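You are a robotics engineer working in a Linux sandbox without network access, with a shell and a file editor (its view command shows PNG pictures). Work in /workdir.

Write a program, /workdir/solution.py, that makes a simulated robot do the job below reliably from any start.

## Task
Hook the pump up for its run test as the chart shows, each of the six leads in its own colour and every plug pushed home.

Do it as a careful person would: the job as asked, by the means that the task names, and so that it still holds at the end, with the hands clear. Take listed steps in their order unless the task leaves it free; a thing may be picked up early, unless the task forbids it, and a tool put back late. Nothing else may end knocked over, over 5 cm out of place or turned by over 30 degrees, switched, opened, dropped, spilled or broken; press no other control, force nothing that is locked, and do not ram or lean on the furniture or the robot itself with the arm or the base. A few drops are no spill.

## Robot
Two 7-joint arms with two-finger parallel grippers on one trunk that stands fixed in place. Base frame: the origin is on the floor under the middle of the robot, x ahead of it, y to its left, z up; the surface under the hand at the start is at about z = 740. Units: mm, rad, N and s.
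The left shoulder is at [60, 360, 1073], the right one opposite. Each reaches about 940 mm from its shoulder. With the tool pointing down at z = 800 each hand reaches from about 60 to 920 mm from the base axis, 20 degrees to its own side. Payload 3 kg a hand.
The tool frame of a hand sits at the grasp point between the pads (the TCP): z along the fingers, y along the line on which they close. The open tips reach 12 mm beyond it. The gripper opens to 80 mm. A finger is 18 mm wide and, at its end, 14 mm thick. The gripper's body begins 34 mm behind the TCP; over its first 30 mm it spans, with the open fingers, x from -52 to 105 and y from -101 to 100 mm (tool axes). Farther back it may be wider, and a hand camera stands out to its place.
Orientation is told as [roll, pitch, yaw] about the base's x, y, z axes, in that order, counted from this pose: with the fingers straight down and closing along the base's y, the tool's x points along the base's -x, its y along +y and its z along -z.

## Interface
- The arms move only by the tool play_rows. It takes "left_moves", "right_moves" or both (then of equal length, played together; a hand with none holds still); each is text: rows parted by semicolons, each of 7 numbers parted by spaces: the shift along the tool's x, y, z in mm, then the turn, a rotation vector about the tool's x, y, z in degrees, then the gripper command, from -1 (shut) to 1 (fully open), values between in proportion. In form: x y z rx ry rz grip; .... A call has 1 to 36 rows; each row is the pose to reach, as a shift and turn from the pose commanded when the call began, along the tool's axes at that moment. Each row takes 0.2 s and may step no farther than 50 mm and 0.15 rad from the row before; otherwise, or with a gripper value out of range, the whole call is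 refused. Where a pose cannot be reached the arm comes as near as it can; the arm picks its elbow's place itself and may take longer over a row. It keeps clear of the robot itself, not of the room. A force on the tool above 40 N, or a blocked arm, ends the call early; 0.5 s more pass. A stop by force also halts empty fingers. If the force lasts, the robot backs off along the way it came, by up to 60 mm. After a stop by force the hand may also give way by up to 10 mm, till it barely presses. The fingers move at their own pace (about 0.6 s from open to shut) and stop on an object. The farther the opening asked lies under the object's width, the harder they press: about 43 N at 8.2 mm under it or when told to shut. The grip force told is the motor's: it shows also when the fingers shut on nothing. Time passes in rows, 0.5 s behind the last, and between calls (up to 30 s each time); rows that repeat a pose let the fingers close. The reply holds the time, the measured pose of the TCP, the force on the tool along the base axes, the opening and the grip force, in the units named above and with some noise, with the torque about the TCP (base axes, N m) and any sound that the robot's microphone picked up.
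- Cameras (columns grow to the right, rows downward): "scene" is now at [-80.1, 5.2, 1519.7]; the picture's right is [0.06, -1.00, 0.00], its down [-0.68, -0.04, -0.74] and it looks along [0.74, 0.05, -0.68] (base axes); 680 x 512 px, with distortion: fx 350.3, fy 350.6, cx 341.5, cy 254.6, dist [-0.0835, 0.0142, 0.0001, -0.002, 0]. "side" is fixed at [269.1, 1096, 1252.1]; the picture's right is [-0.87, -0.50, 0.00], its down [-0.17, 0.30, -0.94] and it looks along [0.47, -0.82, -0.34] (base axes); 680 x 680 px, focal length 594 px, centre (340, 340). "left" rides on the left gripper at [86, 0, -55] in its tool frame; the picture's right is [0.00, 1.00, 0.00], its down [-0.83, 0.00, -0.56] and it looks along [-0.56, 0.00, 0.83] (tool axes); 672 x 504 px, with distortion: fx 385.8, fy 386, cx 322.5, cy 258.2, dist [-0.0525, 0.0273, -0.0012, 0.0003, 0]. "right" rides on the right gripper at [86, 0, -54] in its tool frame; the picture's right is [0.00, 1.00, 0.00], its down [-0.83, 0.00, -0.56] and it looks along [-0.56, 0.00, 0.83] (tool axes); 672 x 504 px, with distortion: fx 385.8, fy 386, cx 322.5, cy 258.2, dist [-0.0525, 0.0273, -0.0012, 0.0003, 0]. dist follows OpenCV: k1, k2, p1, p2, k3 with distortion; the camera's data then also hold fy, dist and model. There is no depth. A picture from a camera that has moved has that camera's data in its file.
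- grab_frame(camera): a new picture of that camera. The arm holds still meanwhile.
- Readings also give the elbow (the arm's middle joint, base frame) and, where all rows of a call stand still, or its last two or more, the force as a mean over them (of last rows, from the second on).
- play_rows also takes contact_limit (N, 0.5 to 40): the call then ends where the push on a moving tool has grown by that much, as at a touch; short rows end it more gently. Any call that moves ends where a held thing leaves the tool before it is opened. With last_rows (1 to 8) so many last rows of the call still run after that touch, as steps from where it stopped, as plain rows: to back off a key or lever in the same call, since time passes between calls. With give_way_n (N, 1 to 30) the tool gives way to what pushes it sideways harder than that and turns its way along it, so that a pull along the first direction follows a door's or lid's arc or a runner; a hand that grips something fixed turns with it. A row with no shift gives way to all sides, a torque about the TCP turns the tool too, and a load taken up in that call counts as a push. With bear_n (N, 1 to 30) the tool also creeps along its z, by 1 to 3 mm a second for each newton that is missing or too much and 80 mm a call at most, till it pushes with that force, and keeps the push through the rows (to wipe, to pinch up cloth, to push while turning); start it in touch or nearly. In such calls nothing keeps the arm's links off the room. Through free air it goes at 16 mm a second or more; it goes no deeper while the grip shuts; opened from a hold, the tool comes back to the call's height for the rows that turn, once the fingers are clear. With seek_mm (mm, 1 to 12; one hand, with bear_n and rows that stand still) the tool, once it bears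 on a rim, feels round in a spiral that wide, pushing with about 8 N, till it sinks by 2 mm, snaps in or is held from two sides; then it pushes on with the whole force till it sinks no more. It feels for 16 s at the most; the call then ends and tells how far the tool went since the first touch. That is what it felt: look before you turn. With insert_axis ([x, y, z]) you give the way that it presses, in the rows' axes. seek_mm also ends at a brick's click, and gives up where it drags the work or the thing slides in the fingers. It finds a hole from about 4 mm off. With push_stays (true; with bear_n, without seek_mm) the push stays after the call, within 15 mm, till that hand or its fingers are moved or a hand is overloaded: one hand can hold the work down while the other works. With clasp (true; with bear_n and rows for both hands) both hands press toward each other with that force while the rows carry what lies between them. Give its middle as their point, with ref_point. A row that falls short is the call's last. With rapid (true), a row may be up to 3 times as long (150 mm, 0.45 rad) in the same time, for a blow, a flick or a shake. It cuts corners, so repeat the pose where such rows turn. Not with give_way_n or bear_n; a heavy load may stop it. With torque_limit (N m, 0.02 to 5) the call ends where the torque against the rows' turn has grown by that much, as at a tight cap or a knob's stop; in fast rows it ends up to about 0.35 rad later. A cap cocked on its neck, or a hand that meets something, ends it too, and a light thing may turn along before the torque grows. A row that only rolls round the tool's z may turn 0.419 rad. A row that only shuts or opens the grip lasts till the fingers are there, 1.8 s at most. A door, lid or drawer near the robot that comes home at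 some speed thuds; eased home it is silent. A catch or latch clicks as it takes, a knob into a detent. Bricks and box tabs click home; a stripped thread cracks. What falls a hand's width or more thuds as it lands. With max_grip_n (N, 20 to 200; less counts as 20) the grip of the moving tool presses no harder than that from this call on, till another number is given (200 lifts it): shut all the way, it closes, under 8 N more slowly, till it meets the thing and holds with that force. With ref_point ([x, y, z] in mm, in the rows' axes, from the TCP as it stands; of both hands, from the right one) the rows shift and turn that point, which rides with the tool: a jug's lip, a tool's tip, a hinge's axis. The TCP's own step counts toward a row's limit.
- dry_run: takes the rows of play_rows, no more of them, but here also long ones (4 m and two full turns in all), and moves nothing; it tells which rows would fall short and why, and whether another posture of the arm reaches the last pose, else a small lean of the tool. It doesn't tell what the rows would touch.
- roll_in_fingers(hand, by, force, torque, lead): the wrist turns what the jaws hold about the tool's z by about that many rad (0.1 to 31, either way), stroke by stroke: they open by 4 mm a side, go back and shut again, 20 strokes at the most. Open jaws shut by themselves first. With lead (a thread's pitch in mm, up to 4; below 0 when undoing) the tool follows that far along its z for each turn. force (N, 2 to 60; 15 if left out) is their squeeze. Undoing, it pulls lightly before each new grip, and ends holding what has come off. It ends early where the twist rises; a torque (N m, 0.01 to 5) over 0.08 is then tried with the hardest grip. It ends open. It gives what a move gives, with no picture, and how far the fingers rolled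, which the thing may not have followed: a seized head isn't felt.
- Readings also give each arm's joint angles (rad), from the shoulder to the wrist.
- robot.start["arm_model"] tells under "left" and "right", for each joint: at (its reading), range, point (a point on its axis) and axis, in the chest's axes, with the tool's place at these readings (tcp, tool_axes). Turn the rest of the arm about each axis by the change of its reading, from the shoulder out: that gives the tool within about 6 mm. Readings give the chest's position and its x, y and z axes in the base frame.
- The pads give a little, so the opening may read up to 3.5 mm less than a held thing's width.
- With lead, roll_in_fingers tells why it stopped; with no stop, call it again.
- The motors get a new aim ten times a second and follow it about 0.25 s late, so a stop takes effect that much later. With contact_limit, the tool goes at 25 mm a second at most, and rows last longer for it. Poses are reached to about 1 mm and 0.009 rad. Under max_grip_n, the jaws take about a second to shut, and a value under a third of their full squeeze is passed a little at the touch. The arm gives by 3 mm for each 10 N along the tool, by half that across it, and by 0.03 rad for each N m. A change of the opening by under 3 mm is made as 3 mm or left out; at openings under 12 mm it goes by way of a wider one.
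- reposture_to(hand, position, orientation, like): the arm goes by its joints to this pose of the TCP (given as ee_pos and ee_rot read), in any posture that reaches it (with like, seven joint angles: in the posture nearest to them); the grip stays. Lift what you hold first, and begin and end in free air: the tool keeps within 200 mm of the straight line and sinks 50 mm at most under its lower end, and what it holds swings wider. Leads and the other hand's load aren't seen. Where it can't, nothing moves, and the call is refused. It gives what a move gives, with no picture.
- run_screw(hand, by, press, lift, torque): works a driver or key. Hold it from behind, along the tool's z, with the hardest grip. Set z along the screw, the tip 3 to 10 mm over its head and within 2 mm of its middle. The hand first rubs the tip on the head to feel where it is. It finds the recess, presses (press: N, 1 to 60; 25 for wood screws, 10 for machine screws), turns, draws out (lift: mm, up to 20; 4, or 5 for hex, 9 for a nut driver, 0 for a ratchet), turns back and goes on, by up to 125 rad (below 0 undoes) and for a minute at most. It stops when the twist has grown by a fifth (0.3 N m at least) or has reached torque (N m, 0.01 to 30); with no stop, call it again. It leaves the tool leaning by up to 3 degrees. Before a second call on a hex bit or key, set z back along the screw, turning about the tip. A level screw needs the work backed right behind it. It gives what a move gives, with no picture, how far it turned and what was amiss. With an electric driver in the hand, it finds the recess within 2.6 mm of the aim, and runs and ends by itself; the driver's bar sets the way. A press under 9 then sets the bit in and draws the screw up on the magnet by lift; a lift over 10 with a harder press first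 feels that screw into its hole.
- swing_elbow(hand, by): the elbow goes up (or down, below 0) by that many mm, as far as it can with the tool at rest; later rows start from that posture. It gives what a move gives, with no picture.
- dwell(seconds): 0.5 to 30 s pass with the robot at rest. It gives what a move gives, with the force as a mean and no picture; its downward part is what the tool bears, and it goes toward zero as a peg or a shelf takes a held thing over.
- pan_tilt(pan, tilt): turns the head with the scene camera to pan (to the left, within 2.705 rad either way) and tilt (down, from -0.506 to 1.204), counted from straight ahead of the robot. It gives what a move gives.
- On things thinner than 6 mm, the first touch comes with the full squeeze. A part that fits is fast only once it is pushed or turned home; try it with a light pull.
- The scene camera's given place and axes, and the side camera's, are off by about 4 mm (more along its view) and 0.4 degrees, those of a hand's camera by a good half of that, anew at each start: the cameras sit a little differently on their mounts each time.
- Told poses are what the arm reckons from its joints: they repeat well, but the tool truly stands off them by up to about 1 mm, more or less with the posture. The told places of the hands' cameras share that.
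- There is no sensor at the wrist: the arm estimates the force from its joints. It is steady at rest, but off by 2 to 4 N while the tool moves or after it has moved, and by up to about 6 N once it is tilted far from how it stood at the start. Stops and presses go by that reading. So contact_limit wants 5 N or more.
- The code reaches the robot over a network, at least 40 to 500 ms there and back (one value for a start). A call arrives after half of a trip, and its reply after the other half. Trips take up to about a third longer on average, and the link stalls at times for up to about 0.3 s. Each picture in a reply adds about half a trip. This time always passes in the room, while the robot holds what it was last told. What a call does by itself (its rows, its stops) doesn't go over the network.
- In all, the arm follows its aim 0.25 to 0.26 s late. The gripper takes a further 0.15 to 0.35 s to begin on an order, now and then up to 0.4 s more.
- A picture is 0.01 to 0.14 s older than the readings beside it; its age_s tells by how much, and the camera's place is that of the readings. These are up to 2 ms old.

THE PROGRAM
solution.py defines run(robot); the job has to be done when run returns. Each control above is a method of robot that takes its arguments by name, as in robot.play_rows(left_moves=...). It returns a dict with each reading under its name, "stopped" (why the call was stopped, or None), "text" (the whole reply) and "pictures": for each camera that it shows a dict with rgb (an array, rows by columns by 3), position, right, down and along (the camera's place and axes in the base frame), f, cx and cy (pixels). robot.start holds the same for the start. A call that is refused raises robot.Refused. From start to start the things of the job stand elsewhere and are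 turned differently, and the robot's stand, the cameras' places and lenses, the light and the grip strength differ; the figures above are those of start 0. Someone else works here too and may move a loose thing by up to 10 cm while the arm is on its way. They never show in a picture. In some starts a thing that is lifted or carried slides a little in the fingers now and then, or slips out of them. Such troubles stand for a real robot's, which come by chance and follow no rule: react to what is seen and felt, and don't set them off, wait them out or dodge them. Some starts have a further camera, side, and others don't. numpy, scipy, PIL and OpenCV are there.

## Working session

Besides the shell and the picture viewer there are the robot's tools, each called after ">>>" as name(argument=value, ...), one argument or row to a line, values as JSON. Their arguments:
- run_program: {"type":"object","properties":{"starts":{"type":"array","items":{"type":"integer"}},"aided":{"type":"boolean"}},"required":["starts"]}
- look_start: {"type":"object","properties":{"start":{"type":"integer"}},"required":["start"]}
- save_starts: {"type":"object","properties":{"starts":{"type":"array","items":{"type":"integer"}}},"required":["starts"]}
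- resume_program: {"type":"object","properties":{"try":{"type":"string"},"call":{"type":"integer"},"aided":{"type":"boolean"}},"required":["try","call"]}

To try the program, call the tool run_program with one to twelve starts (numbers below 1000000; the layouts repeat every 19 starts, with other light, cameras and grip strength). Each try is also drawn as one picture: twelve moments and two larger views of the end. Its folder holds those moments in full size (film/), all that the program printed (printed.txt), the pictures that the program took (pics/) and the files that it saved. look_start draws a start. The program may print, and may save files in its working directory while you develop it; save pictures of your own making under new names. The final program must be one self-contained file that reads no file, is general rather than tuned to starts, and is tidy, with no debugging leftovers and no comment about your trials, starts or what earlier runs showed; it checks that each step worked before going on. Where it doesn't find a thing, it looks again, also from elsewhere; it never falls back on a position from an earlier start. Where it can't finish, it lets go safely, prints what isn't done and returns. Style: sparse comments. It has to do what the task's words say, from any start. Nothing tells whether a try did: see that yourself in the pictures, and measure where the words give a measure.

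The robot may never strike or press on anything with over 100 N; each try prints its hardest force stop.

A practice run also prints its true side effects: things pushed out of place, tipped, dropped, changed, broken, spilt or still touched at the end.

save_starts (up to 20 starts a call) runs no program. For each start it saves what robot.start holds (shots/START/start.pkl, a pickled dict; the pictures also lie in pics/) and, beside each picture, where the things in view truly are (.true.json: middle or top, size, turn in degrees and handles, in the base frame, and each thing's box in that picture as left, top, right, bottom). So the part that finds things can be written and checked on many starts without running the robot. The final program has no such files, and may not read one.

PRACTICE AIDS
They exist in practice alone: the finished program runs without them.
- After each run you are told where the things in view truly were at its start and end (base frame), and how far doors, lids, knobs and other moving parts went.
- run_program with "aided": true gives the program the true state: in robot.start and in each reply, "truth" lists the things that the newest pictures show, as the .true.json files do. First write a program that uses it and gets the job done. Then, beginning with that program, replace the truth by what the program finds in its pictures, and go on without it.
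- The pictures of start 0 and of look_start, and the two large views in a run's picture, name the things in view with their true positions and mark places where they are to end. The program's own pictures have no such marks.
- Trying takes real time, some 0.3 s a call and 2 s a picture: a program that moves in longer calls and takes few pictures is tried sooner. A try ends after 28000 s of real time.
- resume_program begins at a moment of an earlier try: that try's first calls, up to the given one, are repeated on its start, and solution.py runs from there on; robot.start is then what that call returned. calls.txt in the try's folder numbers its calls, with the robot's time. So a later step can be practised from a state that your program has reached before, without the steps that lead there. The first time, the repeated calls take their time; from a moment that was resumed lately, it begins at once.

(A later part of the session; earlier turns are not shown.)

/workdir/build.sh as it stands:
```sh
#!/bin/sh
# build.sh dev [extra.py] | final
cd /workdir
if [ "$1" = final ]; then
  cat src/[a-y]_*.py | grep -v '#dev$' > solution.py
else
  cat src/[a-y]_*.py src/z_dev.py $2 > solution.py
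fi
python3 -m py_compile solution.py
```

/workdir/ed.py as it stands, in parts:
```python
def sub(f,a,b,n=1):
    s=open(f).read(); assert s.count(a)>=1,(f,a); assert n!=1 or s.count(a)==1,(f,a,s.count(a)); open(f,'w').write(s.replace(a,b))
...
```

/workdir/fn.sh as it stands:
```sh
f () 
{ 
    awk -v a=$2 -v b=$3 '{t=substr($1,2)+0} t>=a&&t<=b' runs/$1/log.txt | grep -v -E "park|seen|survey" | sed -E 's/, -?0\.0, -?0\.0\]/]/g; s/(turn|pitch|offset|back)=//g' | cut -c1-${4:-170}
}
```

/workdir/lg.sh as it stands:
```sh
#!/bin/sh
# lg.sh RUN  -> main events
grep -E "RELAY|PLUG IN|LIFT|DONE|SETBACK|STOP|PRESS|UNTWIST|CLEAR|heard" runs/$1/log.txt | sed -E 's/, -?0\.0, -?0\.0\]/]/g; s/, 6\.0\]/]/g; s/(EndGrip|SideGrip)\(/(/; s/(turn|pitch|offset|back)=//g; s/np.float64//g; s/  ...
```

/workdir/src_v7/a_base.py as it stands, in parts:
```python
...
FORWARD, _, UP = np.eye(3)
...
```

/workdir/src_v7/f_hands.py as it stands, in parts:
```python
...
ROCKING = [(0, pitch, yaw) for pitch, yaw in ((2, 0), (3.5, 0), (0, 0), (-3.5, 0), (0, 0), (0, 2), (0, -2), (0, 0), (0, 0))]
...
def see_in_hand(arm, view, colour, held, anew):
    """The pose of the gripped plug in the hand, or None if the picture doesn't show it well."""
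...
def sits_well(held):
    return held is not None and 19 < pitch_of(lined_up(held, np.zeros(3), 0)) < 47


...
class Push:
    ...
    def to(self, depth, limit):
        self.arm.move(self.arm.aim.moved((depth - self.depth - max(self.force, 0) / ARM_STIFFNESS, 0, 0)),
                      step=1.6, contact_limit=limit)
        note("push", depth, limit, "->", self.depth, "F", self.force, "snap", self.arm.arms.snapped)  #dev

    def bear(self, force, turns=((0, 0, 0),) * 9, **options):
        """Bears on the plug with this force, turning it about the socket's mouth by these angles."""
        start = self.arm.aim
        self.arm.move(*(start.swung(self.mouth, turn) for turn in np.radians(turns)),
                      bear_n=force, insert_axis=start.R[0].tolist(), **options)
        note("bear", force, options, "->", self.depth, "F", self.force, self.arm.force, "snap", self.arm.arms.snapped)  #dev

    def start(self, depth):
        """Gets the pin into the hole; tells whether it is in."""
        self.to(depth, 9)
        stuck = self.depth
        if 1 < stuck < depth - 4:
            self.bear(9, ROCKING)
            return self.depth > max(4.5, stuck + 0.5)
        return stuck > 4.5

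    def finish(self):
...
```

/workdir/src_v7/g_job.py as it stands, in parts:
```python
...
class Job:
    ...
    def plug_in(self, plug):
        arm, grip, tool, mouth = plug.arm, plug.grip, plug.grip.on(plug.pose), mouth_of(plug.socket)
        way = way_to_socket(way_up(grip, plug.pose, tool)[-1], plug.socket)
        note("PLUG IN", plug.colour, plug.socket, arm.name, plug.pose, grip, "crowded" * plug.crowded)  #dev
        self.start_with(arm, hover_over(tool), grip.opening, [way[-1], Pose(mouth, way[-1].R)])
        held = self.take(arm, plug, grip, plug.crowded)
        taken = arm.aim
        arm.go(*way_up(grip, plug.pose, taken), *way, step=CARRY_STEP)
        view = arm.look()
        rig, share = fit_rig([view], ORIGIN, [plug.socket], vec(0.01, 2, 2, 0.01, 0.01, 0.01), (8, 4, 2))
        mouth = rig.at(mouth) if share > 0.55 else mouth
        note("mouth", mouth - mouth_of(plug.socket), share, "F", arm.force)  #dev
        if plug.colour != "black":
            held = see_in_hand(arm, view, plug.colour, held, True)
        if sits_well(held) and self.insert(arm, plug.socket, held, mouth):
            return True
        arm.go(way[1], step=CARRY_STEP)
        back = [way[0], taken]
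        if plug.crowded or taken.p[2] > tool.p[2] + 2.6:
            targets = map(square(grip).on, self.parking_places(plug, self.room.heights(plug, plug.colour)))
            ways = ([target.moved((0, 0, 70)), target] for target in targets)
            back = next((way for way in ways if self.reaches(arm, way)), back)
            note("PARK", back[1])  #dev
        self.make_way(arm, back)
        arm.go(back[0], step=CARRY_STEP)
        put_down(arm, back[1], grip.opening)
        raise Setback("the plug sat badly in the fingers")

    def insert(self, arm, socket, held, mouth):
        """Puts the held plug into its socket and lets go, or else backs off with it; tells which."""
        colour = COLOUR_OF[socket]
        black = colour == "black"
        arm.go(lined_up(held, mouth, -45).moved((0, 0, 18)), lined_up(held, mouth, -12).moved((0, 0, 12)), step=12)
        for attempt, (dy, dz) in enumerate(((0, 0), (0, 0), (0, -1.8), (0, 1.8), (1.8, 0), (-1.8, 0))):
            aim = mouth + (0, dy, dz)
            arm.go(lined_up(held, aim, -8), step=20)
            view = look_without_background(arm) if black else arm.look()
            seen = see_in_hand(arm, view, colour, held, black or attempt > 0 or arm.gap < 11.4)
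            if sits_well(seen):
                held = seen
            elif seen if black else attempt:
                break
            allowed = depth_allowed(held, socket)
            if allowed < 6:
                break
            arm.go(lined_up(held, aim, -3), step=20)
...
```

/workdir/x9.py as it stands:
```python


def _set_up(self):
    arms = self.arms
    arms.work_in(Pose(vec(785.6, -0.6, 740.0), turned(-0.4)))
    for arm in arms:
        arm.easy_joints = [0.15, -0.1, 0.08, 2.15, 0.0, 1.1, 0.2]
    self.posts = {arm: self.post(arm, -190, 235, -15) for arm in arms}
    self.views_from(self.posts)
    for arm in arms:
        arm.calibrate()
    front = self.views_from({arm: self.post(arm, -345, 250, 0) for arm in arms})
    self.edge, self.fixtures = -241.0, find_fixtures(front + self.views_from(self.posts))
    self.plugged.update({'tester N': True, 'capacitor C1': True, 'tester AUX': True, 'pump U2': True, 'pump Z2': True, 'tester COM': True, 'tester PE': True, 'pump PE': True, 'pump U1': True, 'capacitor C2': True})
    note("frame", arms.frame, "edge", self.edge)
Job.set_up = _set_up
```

```bash
cd /workdir && . ./fn.sh; for x in "026_start40 225 277" "026_start40 400 449" "026_start49 385 425" "026_start32 310 355" "025_start26 365 419" "025_start27 745 796"; do echo "== $x"; f $x 140 | tac | awk '{print} /PLUG IN/{exit}' | tac | grep -v -E "mouth|dry|UNTW"; done; echo 56;  f 026_start56 630 662 150; f 026_start56 765 800 150; echo 28; f 025_start28 112 140 150
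```

```text
== 026_start40 225 277
[239s c256] PLUG IN white capacitor C2 left [-118.1, 310.2, 6.0][122.2] SkewGrip(np.float64(-25.0), 29, 8) 
[250s c260] close 21 [-117.7, 310.2, 6.8][121.9, 0.2, -2.8] 0.83 [-0.3, -0.3, 0.8]
[256s c262] touch 0.33 [-113.5, 303.4, 14.8][-83.1, -29.0, 180.0]
[257s c263] took SkewGrip(np.float64(-25.0), 29, 8) rest 0.33 z 2.93 gap 10.90 
[262s c265] held 22 [-90.0, 38.2, 50.9][-1.2, 11.0, 26.6] 0.47 gap 10.90 
[276s c273] SETBACK the plug sat badly in the fingers
== 026_start40 400 449
[418s c395] PLUG IN blue tester N left [-206.8, 185.8, 6.0][89.0] SideGrip(0, 33, 11) 
[425s c398] close 38 [-206.7, 184.5, 7.7][88.8, 0.4, 2.7] 0.75 [-1.4, -0.1, 1.7]
[430s c400] touch 0.54 [-207.0, 173.5, 14.9][-91.2, -33.0, -180.0]
[431s c401] took SideGrip(0, 33, 11) rest 0.54 z 0.54 gap 11.40 
[436s c403] held 39 [-88.7, 209.7, 57.4][0.2, -1.6, -1.5] 0.33 gap 11.40 
[448s c410] SETBACK the plug sat badly in the fingers
== 026_start49 385 425
[387s c342] close 33 [-119.9, -223.7, 6.9][-95.5, -0.2, 0.2] 0.87 [-1.4, 0.1, 0.9]
[393s c345] touch 3.95 [-119.1, -215.7, 14.6][84.5, -26.0, 180.0]
[398s c350] close 34 [-120.0, -223.7, 7.4][-94.5, -0.5, 0.3] 0.98 [0.0, -0.1, 0.5]
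[405s c353] touch 3.85 [-119.4, -215.7, 14.6][85.5, -26.0, 180.0]
[406s c354] took SideGrip(0, 26, 8) rest 3.85 z 3.95 gap 12.50 above
[411s c356] held 35 [-92.4, -133.0, 53.7][-0.5, 7.3, -0.5] 0.76 gap 12.50 
[413s c359] PARK [-138.8, -256.0, 14.6][96.0, -26.0, 180.0]
[424s c366] SETBACK the plug sat badly in the fingers
== 026_start32 310 355
[319s c261] PLUG IN red tester L left [-124.7, 172.7, 6.0][69.5] SideGrip(0, 33, 11) crowded
[328s c264] close 23 [-125.4, 171.1, 7.8][70.0, -0.5, 0.1] 0.83 [-1.8, 0.1, 1.8]
[334s c266] touch 1.85 [-129.2, 160.8, 14.9][-110.0, -33.0, -180.0]
[336s c268] took SideGrip(0, 33, 11) rest 1.85 z 3.15 gap 12.50 above
[341s c270] held 24 [-88.9, 246.2, 57.9][3.0, 10.6, 29.1] 0.33 gap 11.10 
[343s c273] PARK [-124.3, 291.0, 14.9][-125.0, -33.0, -180.0]
[354s c279] SETBACK the plug sat badly in the fingers
== 025_start26 365 419
[374s c289] PLUG IN white capacitor C2 left [-190.8, 188.9, 6.0][109.6] SideGrip(0, 29, 8) crowded
[389s c293] close 29 [-191.5, 183.1, 7.4][110.7, 6.7, 6.1] 0.53 [-5.2, 2.6, 1.4]
[395s c295] touch 2.14 [-188.7, 175.7, 14.8][-69.3, -29.0, 180.0]
[398s c297] took SideGrip(0, 29, 8) rest 2.14 z 2.54 gap 12.40 above
[404s c299] held 30 [-92.1, 37.4, 53.6][-1.2, -2.0, 0.2] 0.38 gap 12.30 
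[406s c302] PARK [-186.8, 136.0, 14.8][-96.0, -29.0, -180.0]
[418s c308] SETBACK the plug sat badly in the fingers
== 025_start27 745 796
[748s c462] touch 4.10 [-179.5, 114.5, 14.8][-91.0, -30.0, 180.0]
[755s c467] close 53 [-179.2, 122.0, 6.8][88.1, 2.5, 2.2] 0.87 [-0.5, -0.2, 0.5]
[763s c470] touch 3.50 [-179.4, 114.0, 14.8][-91.9, -30.0, -180.0]
[765s c471] took SideGrip(0, 30, 8) rest 3.50 z 3.50 gap 12.50 
[770s c473] held 54 [-93.2, 247.6, 52.0][0.1, 6.0, 0.5] 0.95 gap 12.30 
[775s c476] held 55 [-38.6, 189.8, 41.5][0.3, 0.4, 0.5] 0.97 gap 12.30 
[780s c480] PARK [-179.8, 316.0, 14.8][-96.0, -30.0, 180.0]
[795s c487] SETBACK the plug sat badly in the fingers
56
[634s c497] PLUG IN yellow tester AUX right [-206.0, 265.3, 6.0][91.7] SideGrip(0, 33, 11) 
[645s c501] close 56 [-205.0, 265.4, 7.4][91.4, -0.3, 0.0] 0.85 [0.1, -1.0, 1.4]
[650s c503] touch 0.25 [-204.7, 254.4, 14.9][-88.6, -33.0, 180.0]
[651s c504] took SideGrip(0, 33, 11) rest 0.25 z 0.35 gap 12.50 
[656s c506] mouth [0.0, 0.3, 0.5] 1.00 F [-1.1, 0.8, -0.3]
[656s c506] held 57 [-90.7, 208.3, 56.0][-0.0, 0.2, 0.3] 0.75 gap 12.50 
[660s c508] SETBACK a hand fell short of its aim
[765s c571] DONE pump Z2 True
[768s c575] PLUG IN black tester COM right [-166.7, 225.1, 6.0][93.0] SideGrip(0, 33, 11) crowded
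[777s c579] close 66 [-165.7, 225.9, 6.4][93.2, 0.8, 0.8] 0.72 [0.7, -1.0, 0.4]
[783s c582] touch 3.75 [-165.1, 214.9, 14.9][-86.8, -33.0, 180.0]
[788s c587] close 67 [-166.4, 225.5, 6.4][88.9, 0.7, 0.4] 0.73 [-0.3, 0.8, 0.1]
[794s c590] touch 3.55 [-166.6, 214.5, 14.9][-91.1, -33.0, -180.0]
[795s c591] took SideGrip(0, 33, 11) rest 3.55 z 4.05 gap 12.50 above
[795s c592]    STOP stopped in row 8 (right hand): the held thing left the tool; the commanded pose is now the measured one
[798s c592] SETBACK stopped in row 8 (right hand): the held thing left the tool; the commanded pose is now the measured one
28
[121s c128] RELAY  blue left [-9.9, 393.2, 6.0][87.9] to [-167.0, 408.0, 6.0][84.0] EndGrip(-90, 30, 4)
[129s c131] close 11 [-10.3, 391.7, 6.3][87.1, -0.9, -3.9] 0.99 [-1.5, 0.3, 0.3]
[135s c133] touch -0.88 [-14.5, 391.9, 21.6][177.1, -30.0, 180.0]
[136s c134] took EndGrip(-90, 30, 4) rest -0.88 z -0.68 gap 27.00 
[136s c135]    STOP stopped in row 7 (left hand): the held thing left the tool; the commanded pose is now the measured one
[138s c135] SETBACK stopped in row 7 (left hand): the held thing left the tool; the commanded pose is now the measured one
```

```bash
cd /workdir && cat t_held.py; python3 t_held.py 026_start20:72,84 026_start40:22,39 026_start32:24 025_start26:30 025_start48:35 026_start49:35
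```

```text
from dev import *
def tile(run,n,zoom=3,size=(130,150)):
    d=kept(run,n); v=d['view']; p=d['pose']
    im=overlay(v,[(p,plug_outline(d['colour']))],zoom=zoom,size=size,centre=p.at((10,0,0)),gain=1.5 if d['colour']=='black' else 1)
    cv2.putText(im,f'{run[4:]}:{n}',(2,14),0,.5,(255,255,255),1); return im
if __name__=='__main__':
    ims=[tile(a.split(':')[0],int(n)) for a in sys.argv[1:] for n in a.split(':')[1].split(',')]
    while len(ims)%4: ims.append(ims[0]*0)
    cv2.imwrite('v/a.png',np.vstack([np.hstack(ims[i:i+4]) for i in range(0,len(ims),4)]))
```

View /workdir/v/a.png

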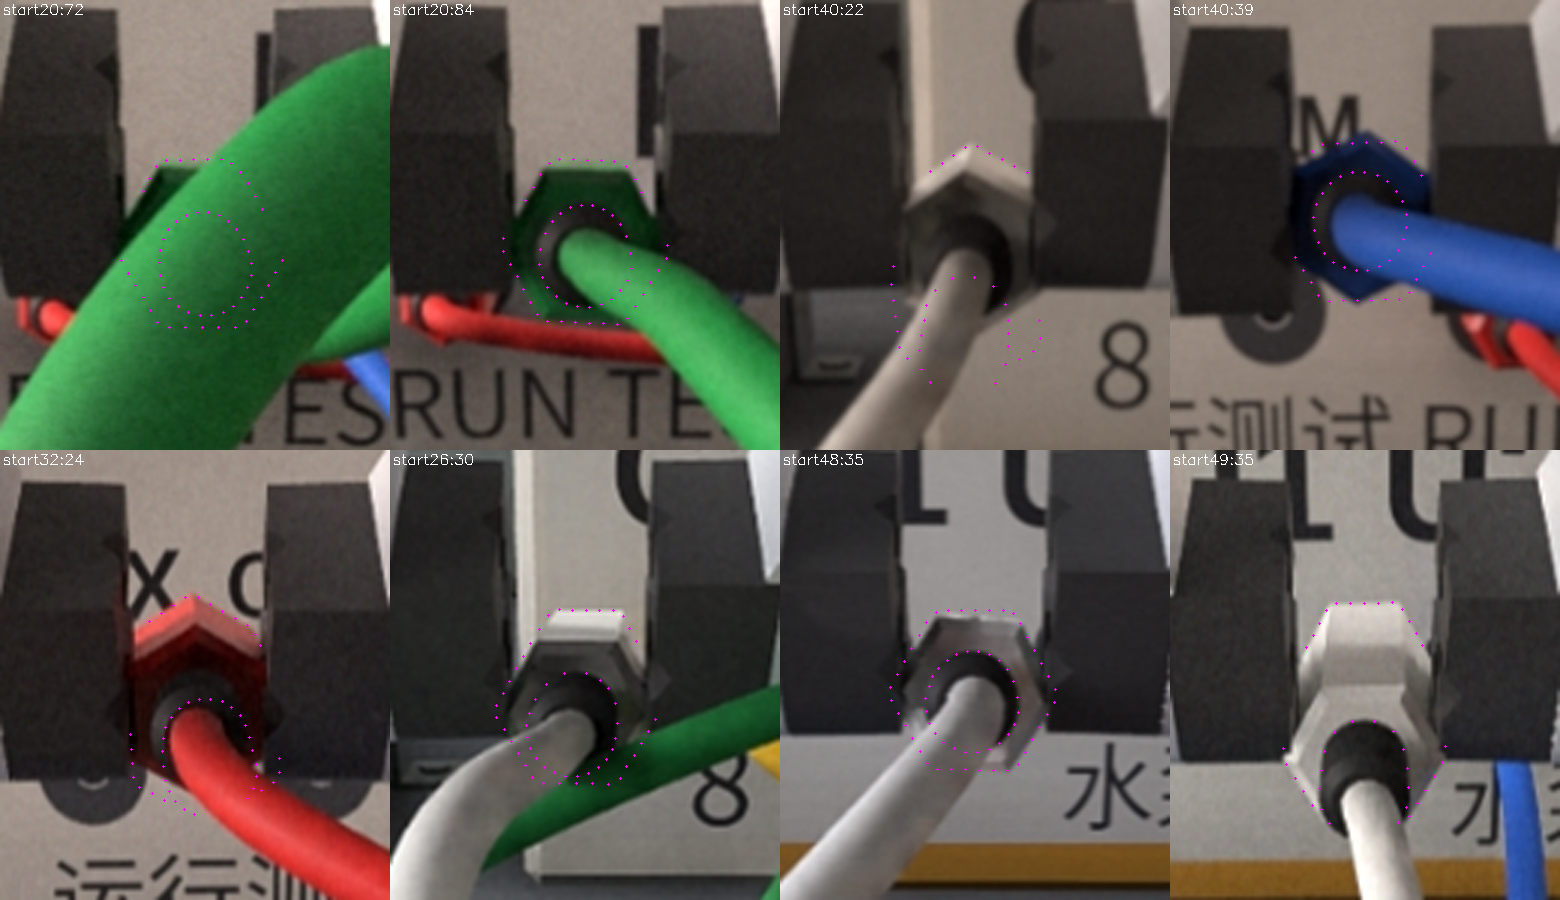

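```bash
cd /workdir && cat > t_start.py <<'EOF'
import re,glob,sys,numpy as np
first=[]
for f in sorted(glob.glob('runs/02[1356]_start*/log.txt')):
    L=[l.strip() for l in open(f)]
    for i,l in enumerate(L):
        m=re.search(r'push ([\d.]+) 9 -> (\S+) F (\S+)',l)
        if not m: continue
        d=float(m[2]); first.append(d)
        if d<6.5:
            out=[]
            for k in L[i+1:i+12]:
                b=re.search(r'(bear \d+|push \S+ \d+).* -> (\S+) F (\S+).*snap (\w+)',k)
                if 'held' in k: out.append('RETRY'); break
                if 'DONE' in k: out.append('DONE '+k.split()[-1]); break
                if 'regrip' in k: out.append('regrip')
                if 'PARK' in k or 'SETBACK' in k: out.append('GAVE UP'); break
                if b: out.append(f'{b[1].replace("20.50 ","")}>{float(b[2]):.1f}/{float(b[3]):.0f}{"S" if b[4]=="True" else ""}')
            print(f[5:17].strip('/l'),f'{d:.1f}/{float(m[3]):.0f}',' '.join(out))
print(len(first),np.histogram(first,[-9,-2,1,3,4.5,5.5,6.5,7.5,8.5,12])[0])
EOF
python3 t_start.py | tail -90
```

```text
021_start1 4.6/-1 bear 9>9.2/10 push 30>11.7/27 bear 30>23.5/28S DONE True
021_start10 4.4/-2 bear 9>8.0/10 push 30>12.2/27 bear 30>14.5/31S DONE True
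021_start10 3.1/1 bear 9>9.1/10 push 30>12.5/23 bear 30>24.0/29S DONE True
021_start12 5.1/-2 bear 9>8.7/9 push 30>10.8/32 bear 24>15.0/23S DONE True
021_start13 5.9/1 bear 9>7.3/8 push 30>12.0/27S DONE True
021_start13 5.8/0 bear 9>7.0/3 push 30>12.0/29S DONE True
021_start13 4.5/-1 bear 9>5.5/9 regrip push 30>9.8/4S DONE True
021_start14 5.6/-4 bear 9>9.6/9 regrip push 30>11.1/5 bear 14>11.1/15 bear 22>11.4/22 bear 30>15.6/29S DONE True
021_start14 2.4/2 bear 9>9.2/6 push 30>15.7/16 bear 22>18.5/22S DONE True
021_start2 0.4/3 RETRY
021_start2 0.5/1 RETRY
021_start2 0.5/1 RETRY
021_start2 0.4/0 RETRY
021_start2 0.5/-0 RETRY
021_start2 0.5/0 GAVE UP
021_start2 0.9/1 RETRY
021_start2 0.9/2 RETRY
021_start2 0.8/2 RETRY
021_start2 1.0/-2 RETRY
021_start2 1.0/2 bear 9>1.0/8 RETRY
021_start2 0.3/2 GAVE UP
021_start4 5.9/-5 bear 9>9.7/7 push 30>10.6/27 bear 30>11.4/29 bear 24>16.1/23S DONE True
021_start4 -2.7/-0 RETRY
021_start4 5.5/2 bear 9>6.6/8 push 30>9.5/32 bear 24>12.3/22 regrip push 30>15.4/19S DONE True
021_start4 5.9/-1 bear 9>6.8/8 push 30>10.1/28 bear 24>15.7/20S DONE True
021_start5 -1.6/0 RETRY
021_start5 3.4/-0 bear 9>7.6/10 push 30>13.2/23S DONE True
023_start15 5.0/-5 bear 9>8.3/10 push 30>9.6/31 bear 24>14.8/25S DONE True
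023_start15 0.8/-1 RETRY
023_start15 5.5/2 bear 9>8.0/9 push 30>8.9/34 bear 24>12.4/2 regrip push 30>13.4/22 bear 30>17.7/29S DONE True
023_start16 4.5/-2 bear 9>8.7/10 push 30>12.9/29 bear 24>14.4/4 regrip push 30>16.1/19S DONE True
023_start17 0.1/-1 RETRY
023_start21 1.3/-2 bear 9>5.5/10 push 30>12.1/27 bear 24>15.2/-0 regrip push 30>14.8/16S DONE True
023_start21 3.4/-1 bear 9>4.7/10 push 30>11.5/23 bear 30>21.3/19 regrip DONE None
023_start21 5.9/-2 bear 9>9.4/7S push 30>10.9/28S DONE True
023_start21 3.1/-2 bear 9>4.2/8 RETRY
023_start21 4.2/-4 bear 9>5.0/7 push 30>11.0/27S DONE True
023_start25 -6.8/-10 RETRY
023_start25 6.2/-3 bear 9>9.6/8 push 30>14.4/19S DONE True
023_start30 4.5/0 bear 9>8.3/8 regrip push 30>14.1/20S DONE True
023_start30 4.2/-6 bear 9>6.5/4 push 30>6.5/6 bear 14>6.5/6 bear 22>6.6/9 bear 30>6.6/9 bear 24>6.6/4 regrip push 30>7.5/1 bear 14>8.3/16 bear 22>10.1/23 bear 30>12.3/24S
025_start19 3.2/-0 bear 9>5.3/10 push 30>8.1/35 bear 20>11.0/18 regrip push 30>13.8/21S DONE True
025_start22 6.2/-1 bear 9>10.7/8 push 30>11.9/23 bear 30>23.4/22S DONE True
025_start24 3.9/-2 bear 9>7.2/4 push 30>11.2/28 bear 20>12.7/17 regrip push 30>13.0/20 bear 30>17.2/27S DONE True
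025_start24 0.8/3 RETRY
025_start24 6.5/-4 bear 9>10.6/8 push 30>15.8/16S DONE True
025_start24 5.2/0 bear 9>7.9/4 regrip push 30>13.3/27S DONE True
025_start24 6.1/-0 bear 9>8.8/10 push 30>13.7/19S DONE True
025_start24 4.0/-1 bear 9>5.7/4 push 30>13.7/23 bear 30>18.8/23 regrip push 30>14.4/18 bear 22>17.4/20S DONE True
025_start26 6.0/-0 bear 9>6.9/4 push 30>13.3/24S DONE True
025_start26 6.0/2 bear 9>6.2/6 RETRY
025_start26 5.9/-0 bear 9>6.5/7 regrip push 30>11.7/26S DONE True
025_start27 4.6/-2 bear 9>7.9/8 push 30>12.4/24 bear 30>23.5/29 regrip push 30>13.9/21 bear 30>18.1/29S DONE True
025_start27 6.0/-4 bear 9>9.6/8 push 30>15.3/14S DONE True
025_start27 0.5/0 RETRY
025_start48 6.4/-1 bear 9>9.5/8 push 30>11.1/28 bear 20>13.3/18 regrip push 30>16.2/16S DONE True
026_start20 4.9/1 bear 9>9.3/9 push 30>12.1/26 bear 30>20.8/30S DONE True
026_start20 3.8/2 bear 9>8.6/9 regrip push 30>14.1/18S DONE True
026_start20 -0.6/1 RETRY
026_start20 -2.1/-2 RETRY
026_start20 -2.6/1 RETRY
026_start20 4.7/-1 bear 9>5.0/5 RETRY
026_start20 6.5/-1 bear 9>6.8/4 RETRY
026_start20 5.4/0 bear 9>5.9/6 RETRY
026_start20 4.5/-3 bear 9>8.8/6 push 30>14.7/22S DONE True
026_start20 5.6/-3 bear 9>6.1/2 RETRY
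026_start20 5.7/1 bear 9>6.0/4 RETRY
026_start20 -4.4/-9 RETRY
026_start20 5.7/-1 bear 9>6.2/4 RETRY
026_start20 1.5/-0 bear 9>3.4/4 RETRY
026_start20 -4.3/-9 GAVE UP
026_start33 6.4/0 bear 9>7.5/8 push 30>12.0/24 bear 30>21.5/22S DONE True
026_start33 3.8/-2 bear 9>7.4/8 push 30>11.5/27 bear 30>18.8/24S DONE True
026_start33 -0.6/1 RETRY
026_start33 -1.0/-1 RETRY
026_start33 -2.0/-1 RETRY
026_start33 3.4/-2 bear 9>7.2/9 push 30>13.3/21 bear 30>22.8/28S DONE True
026_start34 4.4/0 bear 9>8.7/10 push 30>11.3/28 bear 20>14.6/21S DONE True
026_start35 6.0/-4 bear 9>9.9/9 push 30>13.3/25 bear 30>22.7/26S DONE True
026_start35 -1.5/-1 RETRY
026_start35 5.0/-5 bear 9>8.6/7 push 30>12.9/26 bear 30>19.4/31S DONE True
026_start36 3.4/-3 bear 9>5.7/3 push 30>12.4/24 bear 30>19.5/27S DONE True
026_start40 5.2/-3 bear 9>9.1/9 push 30>12.4/25 bear 30>19.8/28S DONE True
026_start40 4.6/-0 bear 9>5.2/4 push 30>14.4/24S DONE True
026_start40 2.7/0 bear 9>6.9/5 push 30>13.8/22S DONE True
026_start44 3.6/0 bear 9>7.9/7 push 30>12.9/24 bear 30>21.8/28S DONE True
026_start56 -0.7/-2 RETRY
026_start67 -0.4/-1 RETRY
026_start67 5.2/-0 bear 9>9.1/6 push 30>14.1/19 bear 30>16.9/27S DONE True
468 [  6  23   5  19  14  22  60 148 171]
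```

```bash
cd /workdir && cat ed.py && cat src/b_fit.py && ./lg.sh 021_start10 130 | grep -n -i -E "yellow|AUX|C1" | head -40
```

```text
def sub(f,a,b,n=1):
    s=open(f).read(); assert s.count(a)>=1,(f,a); assert n!=1 or s.count(a)==1,(f,a,s.count(a)); open(f,'w').write(s.replace(a,b))
def between(f,start,end,new):
    s=open(f).read(); a=s.index(start); b=s.index(end,a); open(f,'w').write(s[:a]+new+s[b:])
A,B,C,D,E,F,G=('src/'+n+'.py' for n in 'a_base b_fit c_arm d_bench e_grips f_hands g_job'.split())
# ---------------------------------------------------------------- pictures and model fitting

def sample(image, uv):
    uv = np.asarray(uv, np.float32)
    return cv2.remap(image, uv[..., 0], uv[..., 1], cv2.INTER_LINEAR, borderMode=cv2.BORDER_REPLICATE)


def disc(diameter):
    return cv2.getStructuringElement(cv2.MORPH_ELLIPSE, (diameter, diameter))


def cuboid(x, y, z):
    return np.array([(a, b, c) for a in x for b in y for c in z], float)


def finger_parts(gap):
    """The convex parts of both fingers, as corner points in tool axes."""
    parts = []
    for side in (1, -1):
        tip = cuboid((-PAD_HALF, PAD_HALF), (0, FINGER_THICK), (PAD_TOP, PAD_TIP))
        shank = np.vstack([cuboid((-10, 10), (PAD_THICK, 16), (PAD_TOP,)), cuboid((-11, 11), (17, 27), (-25,))])
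        root = cuboid((-11, 11), (11, 27), (-37, -25))
        parts += [(part + (0, gap / 2, 0)) * (1, side, 1) for part in (tip, shank, root)]
    return parts


class View:
    """A hand camera's picture, with the tool pose and finger gap at which it was taken."""

    def __init__(self, picture, frame, tool, gap, mount_error):
        self.rgb = picture["rgb"].astype(np.float32)
        self.size = vec(*self.rgb.shape[1::-1])
        self.axes = np.array([picture["right"], picture["down"], picture["along"]], float) @ frame.R
        self.eye = frame.local(picture["position"]) + tool.R @ mount_error
        self.focal = vec(picture["f"], picture.get("fy", picture["f"]))
        self.centre = vec(picture["cx"], picture["cy"])
        self.dist = np.asarray(picture.get("dist", np.zeros(5)), float)
        self.tool, self.gap = tool, gap
        self.features = {}

    def project(self, points):
        c = (np.asarray(points, float) - self.eye) @ self.axes.T
        depth = np.maximum(c[..., 2], 1.0)
        x, y = np.clip(c[..., 0] / depth, -1.6, 1.6), np.clip(c[..., 1] / depth, -1.6, 1.6)
        k1, k2, p1, p2, k3 = self.dist
        r = x * x + y * y
        s = 1 + r * (k1 + r * (k2 + r * k3))
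        bent = [x * s + 2 * p1 * x * y + p2 * (r + 2 * x * x), y * s + p1 * (r + 2 * y * y) + 2 * p2 * x * y]
        return np.stack(bent, -1) * self.focal + self.centre

    def on_level(self, uv, z):
        K = np.array([[self.focal[0], 0, self.centre[0]], [0, self.focal[1], self.centre[1]], [0, 0, 1]])
        x, y = cv2.undistortPoints(np.array([[uv]], float), K, self.dist).ravel()
        ray = vec(x, y, 1) @ self.axes
        return self.eye + ray * (z - self.eye[2]) / min(ray[2], -1e-3)

    def shows(self, uv, border=3):
        return np.all((uv > border) & (uv < self.size - 1 - border), axis=-1)

    def fingers(self):
        return [self.project(self.tool.at(part)) for part in finger_parts(self.gap)]

    def feature(self, name):
        """A picture that is high where things have this colour."""
        if name.startswith("not "):
            return 0.5 * self.feature("black") - 0.7 * self.feature(name[4:])
        if name not in self.features:
            r, g, b = cv2.split(cv2.GaussianBlur(self.rgb, (0, 0), 0.6) / (self.rgb.mean() + 10))
            self.features[name] = {
                "red": lambda: r - np.maximum(g, b),
                "blue": lambda: (b - np.maximum(r, g)) * 1.5,
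                "green": lambda: (g - np.maximum(r, b)) * 2,
                "yellow": lambda: np.minimum(r, 1.3 * g) - b,
                "white": lambda: np.minimum(np.minimum(r, g), b),
                "black": lambda: -np.maximum(np.maximum(r, g), b) * 1.6,
            }[name]().astype(np.float32)
        return self.features[name]


# Short straight edges in a model's frame, each with a point on its inner side and the colour there.
Edges = namedtuple("Edges", "start end inner colour")


def edges_along(corners, inner, colour, piece=4.0, measured_on=None):
    lengths = np.linalg.norm(np.diff(corners if measured_on is None else measured_on, axis=0), axis=1)
    points = [corners[0]]
    for a, b, length in zip(corners, corners[1:], lengths):
        points += list(np.linspace(a, b, 1 + max(1, round(length / piece)))[1:])
    points = np.array(points)
    n = len(points) - 1
    return Edges(points[:-1], points[1:], np.tile(inner, (n, 1)), np.full(n, colour, object))


def joined(groups):
    return Edges(*(np.concatenate(parts) for parts in zip(*groups)))


def silhouette(view, pose, corners, colour, piece):
    uv = view.project(pose.at(corners)).astype(np.float32)
    kept = cv2.approxPolyDP(cv2.convexHull(uv), 0.4, True)[:, 0]
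    order = [np.abs(uv - point).sum(1).argmin() for point in (*kept, kept[0])]
    return edges_along(corners[order], corners.mean(0), colour, piece, view.project(pose.at(corners[order])))


def unhidden(view, pose, edges, covers=(), margin=1.5):
    """The edges that lie in the picture, clear of the fingers and of these convex picture regions."""
    points = pose.at((edges.start + edges.end) / 2)
    uv = view.project(points)

    def clear_of(regions):
        hulls = [cv2.convexHull(region.astype(np.float32)) for region in regions]
        return np.array([all(cv2.pointPolygonTest(h, p, True) < -margin for h in hulls) for p in uv.tolist()], bool)

    before_fingers = view.tool.local(points)[:, 0] > PAD_HALF - 2.5
    keep = view.shows(uv) & clear_of(covers) & (before_fingers | clear_of(view.fingers()))
    return Edges(*(part[keep] for part in edges))


def measure_edges(view, pose, edges, reach):
    """Where the picture has each edge: its place, its outward normal and its strength."""
    a, b, inner = (view.project(pose.at(part)) for part in edges[:3])
    middle = view.project(pose.at((edges.start + edges.end) / 2))
    normal = unit((b - a)[:, ::-1] * (1, -1))
    normal *= np.where(np.sum(normal * (middle - inner), 1) < 0, -1, 1)[:, None]
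    offsets = np.arange(-reach - 1.5, reach + 1.6, 0.5)
    profile = np.zeros((len(a), len(offsets)))
    for colour in set(edges.colour):
        chosen = edges.colour == colour
        for t in (-0.3, -0.1, 0.1, 0.3):
            uv = (middle + t * (b - a))[chosen, None] + offsets[:, None] * normal[chosen, None]
            profile[chosen] += sample(view.feature(colour), uv) / 4
    drop, offsets = profile[:, :-4] - profile[:, 4:], offsets[2:-2]
    rows = np.arange(len(a))
    best = 1 + np.argmax((drop * (1 - 0.3 * (offsets / reach) ** 2))[:, 1:-1], 1)
    before, peak, after = (drop[rows, best + k] for k in (-1, 0, 1))
    fine = np.clip((before - after) / np.minimum(2 * (before - 2 * peak + after), -1e-6), -1, 1)
    strength = np.where((peak >= 0.9 * before) & (peak >= 0.9 * after), np.clip((peak - 0.03) / 0.15, 0, 1), 0)
    return middle + (offsets[best] + 0.5 * fine)[:, None] * normal, normal, strength


def align(views, outline, pose, spread, reaches):
    """Fits a model's pose to the pictures' edges; returns it and the share of edges that agree.

    outline(view, pose) gives the visible edges; spread is how far (mm, degrees) the pose may be off.
    """
    spread = np.append(spread[:3], np.radians(spread[3:]))
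    start, step, share = pose, np.zeros(6), 0.0
    for reach in reaches:
        pose, found = start.nudged(step), []
        for view in views:
            edges = outline(view, pose)
            if len(edges.start):
                found.append((view, (edges.start + edges.end) / 2, *measure_edges(view, pose, edges, reach)))
        if not found:
            return pose, 0.0

        def misses(trial):
            moved = start.nudged(trial)
            return np.concatenate([np.sum((v.project(moved.at(m)) - uv) * n, 1) for v, m, uv, n, _ in found])

        strength = np.concatenate([f[4] for f in found])
        miss = misses(step)
        J = np.stack([(misses(step + 0.01 * e) - miss) / 0.01 for e in np.diag(spread)], 1)
        for scale in (reach, reach / 2, max(reach / 4, 0.6), max(reach / 5, 0.6)):
            weight = strength / (1 + (miss / scale) ** 2) ** 2 / 0.6 ** 2
            change = np.linalg.solve(J.T @ (J * weight[:, None]) + np.eye(6), -J.T @ (weight * miss) - step / spread)
            step = step + change * spread
            miss = misses(step)
        share = float(np.mean((strength > 0.2) & (np.abs(miss) < 1.3)))
    return start.nudged(step), share


def pad_outline(view, pose):
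    """The borders between each dark pad and its light finger."""
    groups = []
    for side in (1, -1):
        y, inner = view.gap / 2 + PAD_THICK, vec(PAD_HALF - 3, view.gap / 2 + 3, PAD_TOP + 1) * (1, side, 1)
        for ends in (((PAD_HALF, y, PAD_TOP + 2), (PAD_HALF, y, PAD_TIP - 3)),
                     ((PAD_HALF - 2, y - PAD_STEP, PAD_TOP), (3 - PAD_HALF, y - PAD_STEP, PAD_TOP))):
            groups.append(edges_along(np.array(ends) * (1, side, 1), inner, "black", 2.0))
    return joined(groups)


def ring(x, radius, count=12):
    angle = np.arange(count) * 2 * np.pi / count
    return np.stack([np.full(count, float(x)), radius * np.cos(angle), radius * np.sin(angle)], 1)


def mouth_of(socket):
    return vec(0, SOCKETS[socket], SOCKET_Z)


def box_of(socket):
    return next(box for box in BOXES if box[0] < SOCKETS[socket] < box[1])


def socket_edges(socket, upper_only):
    corners = ring(0, SOCKET_RADIUS / np.cos(np.pi / 16), 16) + mouth_of(socket)
    return edges_along(corners[1:8] if upper_only else np.vstack([corners, corners[:1]]), mouth_of(socket), "black")


def socket_spots(view, z):
    """Places at height z where the picture shows a dark disc of a socket's size."""
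    dark = -np.log(cv2.GaussianBlur(view.rgb, (0, 0), 0.6).max(2) + 15)
    mask = (cv2.morphologyEx(dark, cv2.MORPH_TOPHAT, disc(41)) > 0.47).astype(np.uint8)
    spots = []
    for contour in cv2.findContours(mask, cv2.RETR_LIST, cv2.CHAIN_APPROX_NONE)[0]:
        area = cv2.contourArea(contour)
        if area < 30 or area < 0.85 * cv2.contourArea(cv2.convexHull(contour)):
            continue
        spot = view.on_level(contour.mean((0, 1)), z)
        expected = cv2.contourArea(view.project(spot + ring(0, SOCKET_RADIUS)).astype(np.float32))
        if 0.6 * expected < area < 1.6 * expected:
            spots.append(spot)
    return spots


def find_rig(views, bench_z):
    """The rig's pose from the pattern of its sockets, or None."""
    spots = np.array([s for view in views for s in socket_spots(view, bench_z + SOCKET_Z)]).reshape(-1, 3)
    row = vec(*SOCKETS.values())
    best, rig = 6.5, None
    for a in spots:
        for b in spots:
            if np.linalg.norm(a - b) < 100 or abs(wrap(heading(a - b) - 90)) > 35:
                continue
            axes = turned(heading(a - b) - 90)
            local = (spots - a) @ axes
            for y in row:
                miss = np.hypot(local[:, :1], local[:, 1:2] + y - row).min(0)
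                score = np.sum(np.maximum(1 - (miss / 11) ** 2, 0))
                if score > best:
                    best, rig = score, Pose(a - axes @ vec(0, y, SOCKET_Z), axes)
    return rig


def fit_rig(views, rig, sockets, spread, reaches, plugged=()):
    edges = joined([socket_edges(socket, socket in plugged) for socket in sockets])
    return align(views, lambda view, pose: unhidden(view, pose, edges, margin=3), rig, spread, reaches)


def plug_body():
    return np.vstack([ring(-BODY_HALF, BODY_RADIUS - CHAMFER, 6), ring(CHAMFER - BODY_HALF, BODY_RADIUS, 6),
                      ring(BODY_HALF - CHAMFER / 2, BODY_RADIUS, 6), ring(BODY_HALF, BODY_RADIUS - CHAMFER / 2, 6)])


def rod(start, end, radius):
    return np.vstack([ring(start, radius), ring(end, radius)])


def plug_outline(colour):
    """Makes the outline function of a plug: body, boot and pin, each where the others leave it in sight."""
    body, boot = plug_body(), rod(BOOT_END, -BODY_HALF, BOOT_RADIUS)
    pin = np.vstack([rod(BODY_HALF, PIN_TIP - 1.5, PIN_RADIUS), ring(PIN_TIP, 0.7)])
    cord = rod(BOOT_END - 4, BOOT_END, CORD_RADIUS)

    def outline(view, pose):
        on_body, on_boot, on_pin, on_cord = (view.project(pose.at(part)) for part in (body, boot, pin, cord))
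        from_behind = pose.local(view.eye)[0] < -BODY_HALF
        parts = (
            (body, colour, [on_boot, on_cord] if from_behind else [on_pin]),
            (boot, "black" if colour == "black" else "not " + colour,
             [on_cord] if from_behind and colour != "black" else [on_cord, on_body]),
            (pin, "yellow", [on_body]),
        )
        return joined([unhidden(view, pose, silhouette(view, pose, part, paint, 5.0), covers)
                       for part, paint, covers in parts])

    return outline


def fit_black_from_behind(view, pose):
    """A black plug's sides may gleam, so its rear face gives its place and the outline beyond that its tilt."""
    rear = ring(CHAMFER - BODY_HALF, BODY_RADIUS, 6)

    def rear_outline(view, pose):
        return unhidden(view, pose, silhouette(view, pose, rear, "black", 4.0))

    def darkness(trial):
        return np.median(sample(view.feature("black"), view.project(trial.at(ring(-BODY_HALF, 4.8, 24)))[None]))

    def evidence(trial):
        edges = silhouette(view, trial, plug_body(), "black", 3.0)
        edges = unhidden(view, trial, edges, [view.project(trial.at(rear))])
        return np.sum(measure_edges(view, trial, edges, 1.5)[2] - 0.35) if len(edges.start) else 0

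    guesses = [pose.moved((0, 0, rise)).nudged(vec(0, 0, 0, roll, 0, 0)) for rise in (0, 2.5, -2.5, 5, -5, 7.5) for roll in (0, 0.52)]
    fits = [align([view], rear_outline, guess, vec(1.2, 0.5, 1.5, 6, 0.01, 0.01), (9, 5, 2, 2)) for guess in guesses]
    fitted, share = max(fits, key=lambda fit: fit[1] + 0.5 * darkness(fit[0]) + 0.04 * (fit is fits[0]))
    centre, tilts = fitted.at(rear.mean(0)), np.arange(-26, 29)
    trials = [fitted.swung(centre, -np.radians(tilt) * view.tool.R[:, 1]) for tilt in tilts]
    swing = -3 * (centre - pose.at(rear.mean(0)))[2]  # degrees: a plug whose rear has risen has likely tipped ahead
    unlikely = 0.06 * np.abs(tilts) + 0.22 * np.maximum(np.abs(tilts - swing) - abs(swing), 0)
    return trials[np.argmax(ndimage.gaussian_filter1d([evidence(trial) for trial in trials] - unlikely, 0.8))], share


def best_fit(view, colour, guesses, spread, reaches):
    """The best of the plug fits that begin at these poses; the first is preferred."""
    fits = [align([view], plug_outline(colour), guess, spread, reaches) for guess in guesses]
    return max(fits, key=lambda fit: fit[1] + 0.04 * (fit is fits[0]))


1:[8s c18] RELAY  red right [-70.4, -402.2][-94.7] to [-119.0, -384.0][-84.0] (180, 0, 0)
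6:[129s c100] SETBACK the fingers didn't close on the plug
7:[145s c109] RELAY  red left [-9.9, 143.1][84.4] to [-185.0, 168.0][84.0] (-90, 35.3, -5)
8:[159s c116] SETBACK the fingers didn't close on the plug
9:[174s c125] RELAY  red left [-10.7, 143.2][84.4] to [-185.0, 168.0][84.0] (-90, 34, -3)
10:[202s c142] PLUG IN yellow capacitor C1 right [-209.8, -329.9][-90.6] (0, 29, 8) 
11:[239s c161] DONE capacitor C1 True
12:[245s c168] PLUG IN white pump Z1 right [-120.0, -153.4][-120.4] (0, 29, 8) crowded
13:[280s c186] DONE pump Z1 True
14:[286s c197] RELAY  white left [-96.5, 308.7][82.6] to [-119.0, 252.0][84.0] SkewGrip(-18, 31, 3)
```

```bash
cd /workdir && cat mkres.py; sed -n 500,512p runs/026_start56/calls.txt | cut -c1-220; grep -c . runs/021_start10/calls.txt; grep -l "LIFT" runs/02[356]_*/log.txt | while read f; do echo $f; grep LIFT $f | cut -c1-110; done
```

```text
"mkres.py RUN CALL -> x9.py that restores the program's state at that call"
import sys,re,pickle,glob
run,call=sys.argv[1],int(sys.argv[2]); L=open(f'runs/{run}/log.txt').read().split('\n')
n=[float(x) for x in re.findall(r'-?\d+\.\d+',[l for l in L if ' frame ' in l][0])]
k=[int(m.group(2)) for m in (re.match(r'\[\d+s c(\d+)\] survey (\d+)',l) for l in L) if m and int(m.group(1))>=call][0]
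d=pickle.load(open(glob.glob(f'runs/{run}/{k:03d}_*.pkl')[0],'rb'))
open('x9.py','w').write(f'''

def _set_up(self):
    arms = self.arms
    arms.work_in(Pose(vec{tuple(n[:3])}, turned({n[3]})))
    for arm in arms:
        arm.easy_joints = [0.15, -0.1, 0.08, 2.15, 0.0, 1.1, 0.2]
    self.posts = {{arm: self.post(arm, -190, 235, -15) for arm in arms}}
    self.views_from(self.posts)
    for arm in arms:
        arm.calibrate()
    front = self.views_from({{arm: self.post(arm, -345, 250, 0) for arm in arms}})
    self.edge, self.fixtures = {d['edge']}, find_fixtures(front + self.views_from(self.posts))
    self.plugged.update({ {s:bool(v) for s,v in d['plugged'].items()} })
    note("frame", arms.frame, "edge", self.edge)
Job.set_up = _set_up
''')
500 645.1 s play_rows
501 645.2 s grab_frame
502 648.0 s play_rows
503 650.4 s play_rows
504 651.4 s play_rows
505 656.4 s play_rows
506 656.5 s grab_frame
507 658.6 s play_rows
508 659.5 s play_rows
509 662.9 s play_rows
510 665.0 s play_rows
511 666.2 s play_rows
512 672.8 s play_rows
482
runs/023_start29/log.txt
[520s c364] LIFT black left pinch [-136.2, 170.9, 14.3][-66.5, -20.0, 180.0] 494 of 510 + 0.00 to [-177.0, 228
[1070s c691] LIFT white right pinch [-120.7, -183.5, 14.3][-86.5, -20.0, 180.0] 223 of 274 + 0 to [-165.0, -32
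runs/023_start37/log.txt
[711s c414] LIFT red right pinch [-224.9, 148.7, 12.0][-30.2, -0.0, 180.0] 450 of 466 + 41.00 to [-192.0, 324.
runs/025_start23/log.txt
[15s c25] LIFT yellow right pinch [-228.1, -47.9, 12.0][-65.4, -0.0, 180.0] 358 of 379 + 128.00 to [-173.0, 12
runs/025_start48/log.txt
[290s c315] LIFT red left pinch [-75.6, 20.8, 14.3][-145.9, -20.0, -180.0] 490 of 506 + 0 to [-215.0, 36.0, 6.
runs/026_start35/log.txt
[655s c548] LIFT red left pinch [-114.3, -111.8, 14.3][139.6, -20.0, 180.0] 339 of 485 + 0 to [-191.0, 492.0, 
```

```bash
cd /workdir && python3 - <<'EOF'
from ed import *
sub(F,'''        self.to(depth, 9)
        stuck = self.depth
        if 1 < stuck < depth - 4:
            self.bear(9, ROCKING)
            return self.depth > max(4.5, stuck + 0.5)
        return stuck > 4.5
''','''        self.to(depth, 9)
        if 1 < self.depth < depth - 4:
            self.bear(9, ROCKING)
        return self.depth > 4.5
''')
sub(G,'''        if plug.colour != "black":
            held = see_in_hand(arm, view, plug.colour, held, True)
        if sits_well(held) and self.insert(arm, plug.socket, held, mouth):
            return True
''','''        seen = plug.colour != "black" and see_in_hand(arm, view, plug.colour, held, True)
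        if sits_well(seen or held) and self.insert(arm, plug.socket, seen or held, mouth, bool(seen)):
            return True
''')
sub(G,"def insert(self, arm, socket, held, mouth):","def insert(self, arm, socket, held, mouth, confirmed=False):")
sub(G,"held, black or attempt > 0 or arm.gap < 11.4)","held, not confirmed or attempt > 0 or arm.gap < 11.4)")
EOF
./lg.sh 021_start10 150 | tail -32; grep -E "survey" runs/021_start10/log.txt | cut -c1-60 | tail -22
```

```text
[39s c39] RELAY  blue left [-48.7, 232.2][96.5] to [-167.0, 252.0][84.0] (-90, 30, 4)
[66s c57] RELAY  blue right [-49.1, -277.7][-74.9] to [-137.0, -240.0][-84.0] (90, 30, 4)
[90s c75] RELAY  white right [-51.9, -183.5][-90.2] to [-125.0, -144.0][-84.0] (90, 30, 4)
[115s c93] RELAY  red left [-10.3, 142.9][84.6] to [-185.0, 168.0][84.0] (-90, 35.3, -5)
[129s c100] SETBACK the fingers didn't close on the plug
[145s c109] RELAY  red left [-9.9, 143.1][84.4] to [-185.0, 168.0][84.0] (-90, 35.3, -5)
[159s c116] SETBACK the fingers didn't close on the plug
[174s c125] RELAY  red left [-10.7, 143.2][84.4] to [-185.0, 168.0][84.0] (-90, 34, -3)
[202s c142] PLUG IN yellow capacitor C1 right [-209.8, -329.9][-90.6] (0, 29, 8) 
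[239s c161] DONE capacitor C1 True
[245s c168] PLUG IN white pump Z1 right [-120.0, -153.4][-120.4] (0, 29, 8) crowded
[280s c186] DONE pump Z1 True
[286s c197] RELAY  white left [-96.5, 308.7][82.6] to [-119.0, 252.0][84.0] SkewGrip(-18, 31, 3)
[316s c216] PLUG IN white capacitor C2 left [-118.0, 253.5][83.9] (0, 29, 8) 
[347s c233] DONE capacitor C2 True
[352s c240] PLUG IN blue pump U2 right [-137.4, -241.6][-121.5] (0, 29, 8) 
[390s c259] DONE pump U2 True
[396s c266] PLUG IN red tester L left [-182.9, 175.6][77.8] (0, 33, 11) crowded
[430s c285] DONE tester L True
[437s c297] RELAY  red right [-120.2, -237.5][-83.5] to [-209.0, -252.0][-84.0] (180, 0, 0)
[470s c318] PLUG IN black pump Z2 right [-171.7, -378.8][-92.4] (0, 29, 8) 
[501s c335] DONE pump Z2 True
[506s c342] PLUG IN black tester COM left [-138.3, 180.3][92.1] (0, 33, 11) 
[538s c359] DONE tester COM True
[543s c366] PLUG IN red pump U1 right [-212.5, -255.2][-97.8] (0, 29, 8) 
[575s c383] DONE pump U1 True
[581s c390] PLUG IN blue tester N left [-178.6, 256.2][86.7] (0, 33, 11) crowded
[618s c410] DONE tester N True
[624s c417] PLUG IN green tester PE left [-205.9, 357.4][93.3] (0, 33, 11) 
[659s c435] DONE tester PE True
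[665s c442] PLUG IN green pump PE right [-184.5, -196.8][-85.5] (0, 29, 8) 
[697s c459] DONE pump PE True
[8s c9] survey 2 12 loose 0 in
[39s c36] survey 4 11 loose 0 in
[66s c54] survey 6 12 loose 0 in
[90s c72] survey 8 12 loose 0 in
[115s c90] survey 10 12 loose 0 in
[145s c106] survey 12 12 loose 0 in
[174s c122] survey 14 12 loose 0 in
[202s c141] survey 16 12 loose 0 in
[245s c167] survey 20 10 loose 1 in
[286s c192] survey 24 9 loose 2 in
[316s c215] survey 26 9 loose 2 in
[352s c239] survey 30 8 loose 3 in
[396s c265] survey 34 7 loose 4 in
[437s c291] survey 38 6 loose 5 in
[470s c317] survey 40 6 loose 5 in
[506s c341] survey 44 5 loose 6 in
[543s c365] survey 48 4 loose 7 in
[581s c389] survey 52 3 loose 8 in
[624s c416] survey 56 2 loose 9 in
[665s c441] survey 60 1 loose 10 in
[702s c465] survey 64 0 loose 11 in
```

```bash
cd /workdir && python3 mkres.py 021_start10 459 && ./build.sh dev x9.py && tail -8 x9.py | cut -c1-250
```

```text
    self.views_from(self.posts)
    for arm in arms:
        arm.calibrate()
    front = self.views_from({arm: self.post(arm, -345, 250, 0) for arm in arms})
    self.edge, self.fixtures = -243.0, find_fixtures(front + self.views_from(self.posts))
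    self.plugged.update({'capacitor C1': True, 'pump Z1': True, 'capacitor C2': True, 'pump U2': True, 'tester L': True, 'pump Z2': True, 'tester COM': True, 'pump U1': True, 'tester N': True, 'tester PE': True, 'pump PE': True})
    note("frame", arms.frame, "edge", self.edge)
Job.set_up = _set_up
```

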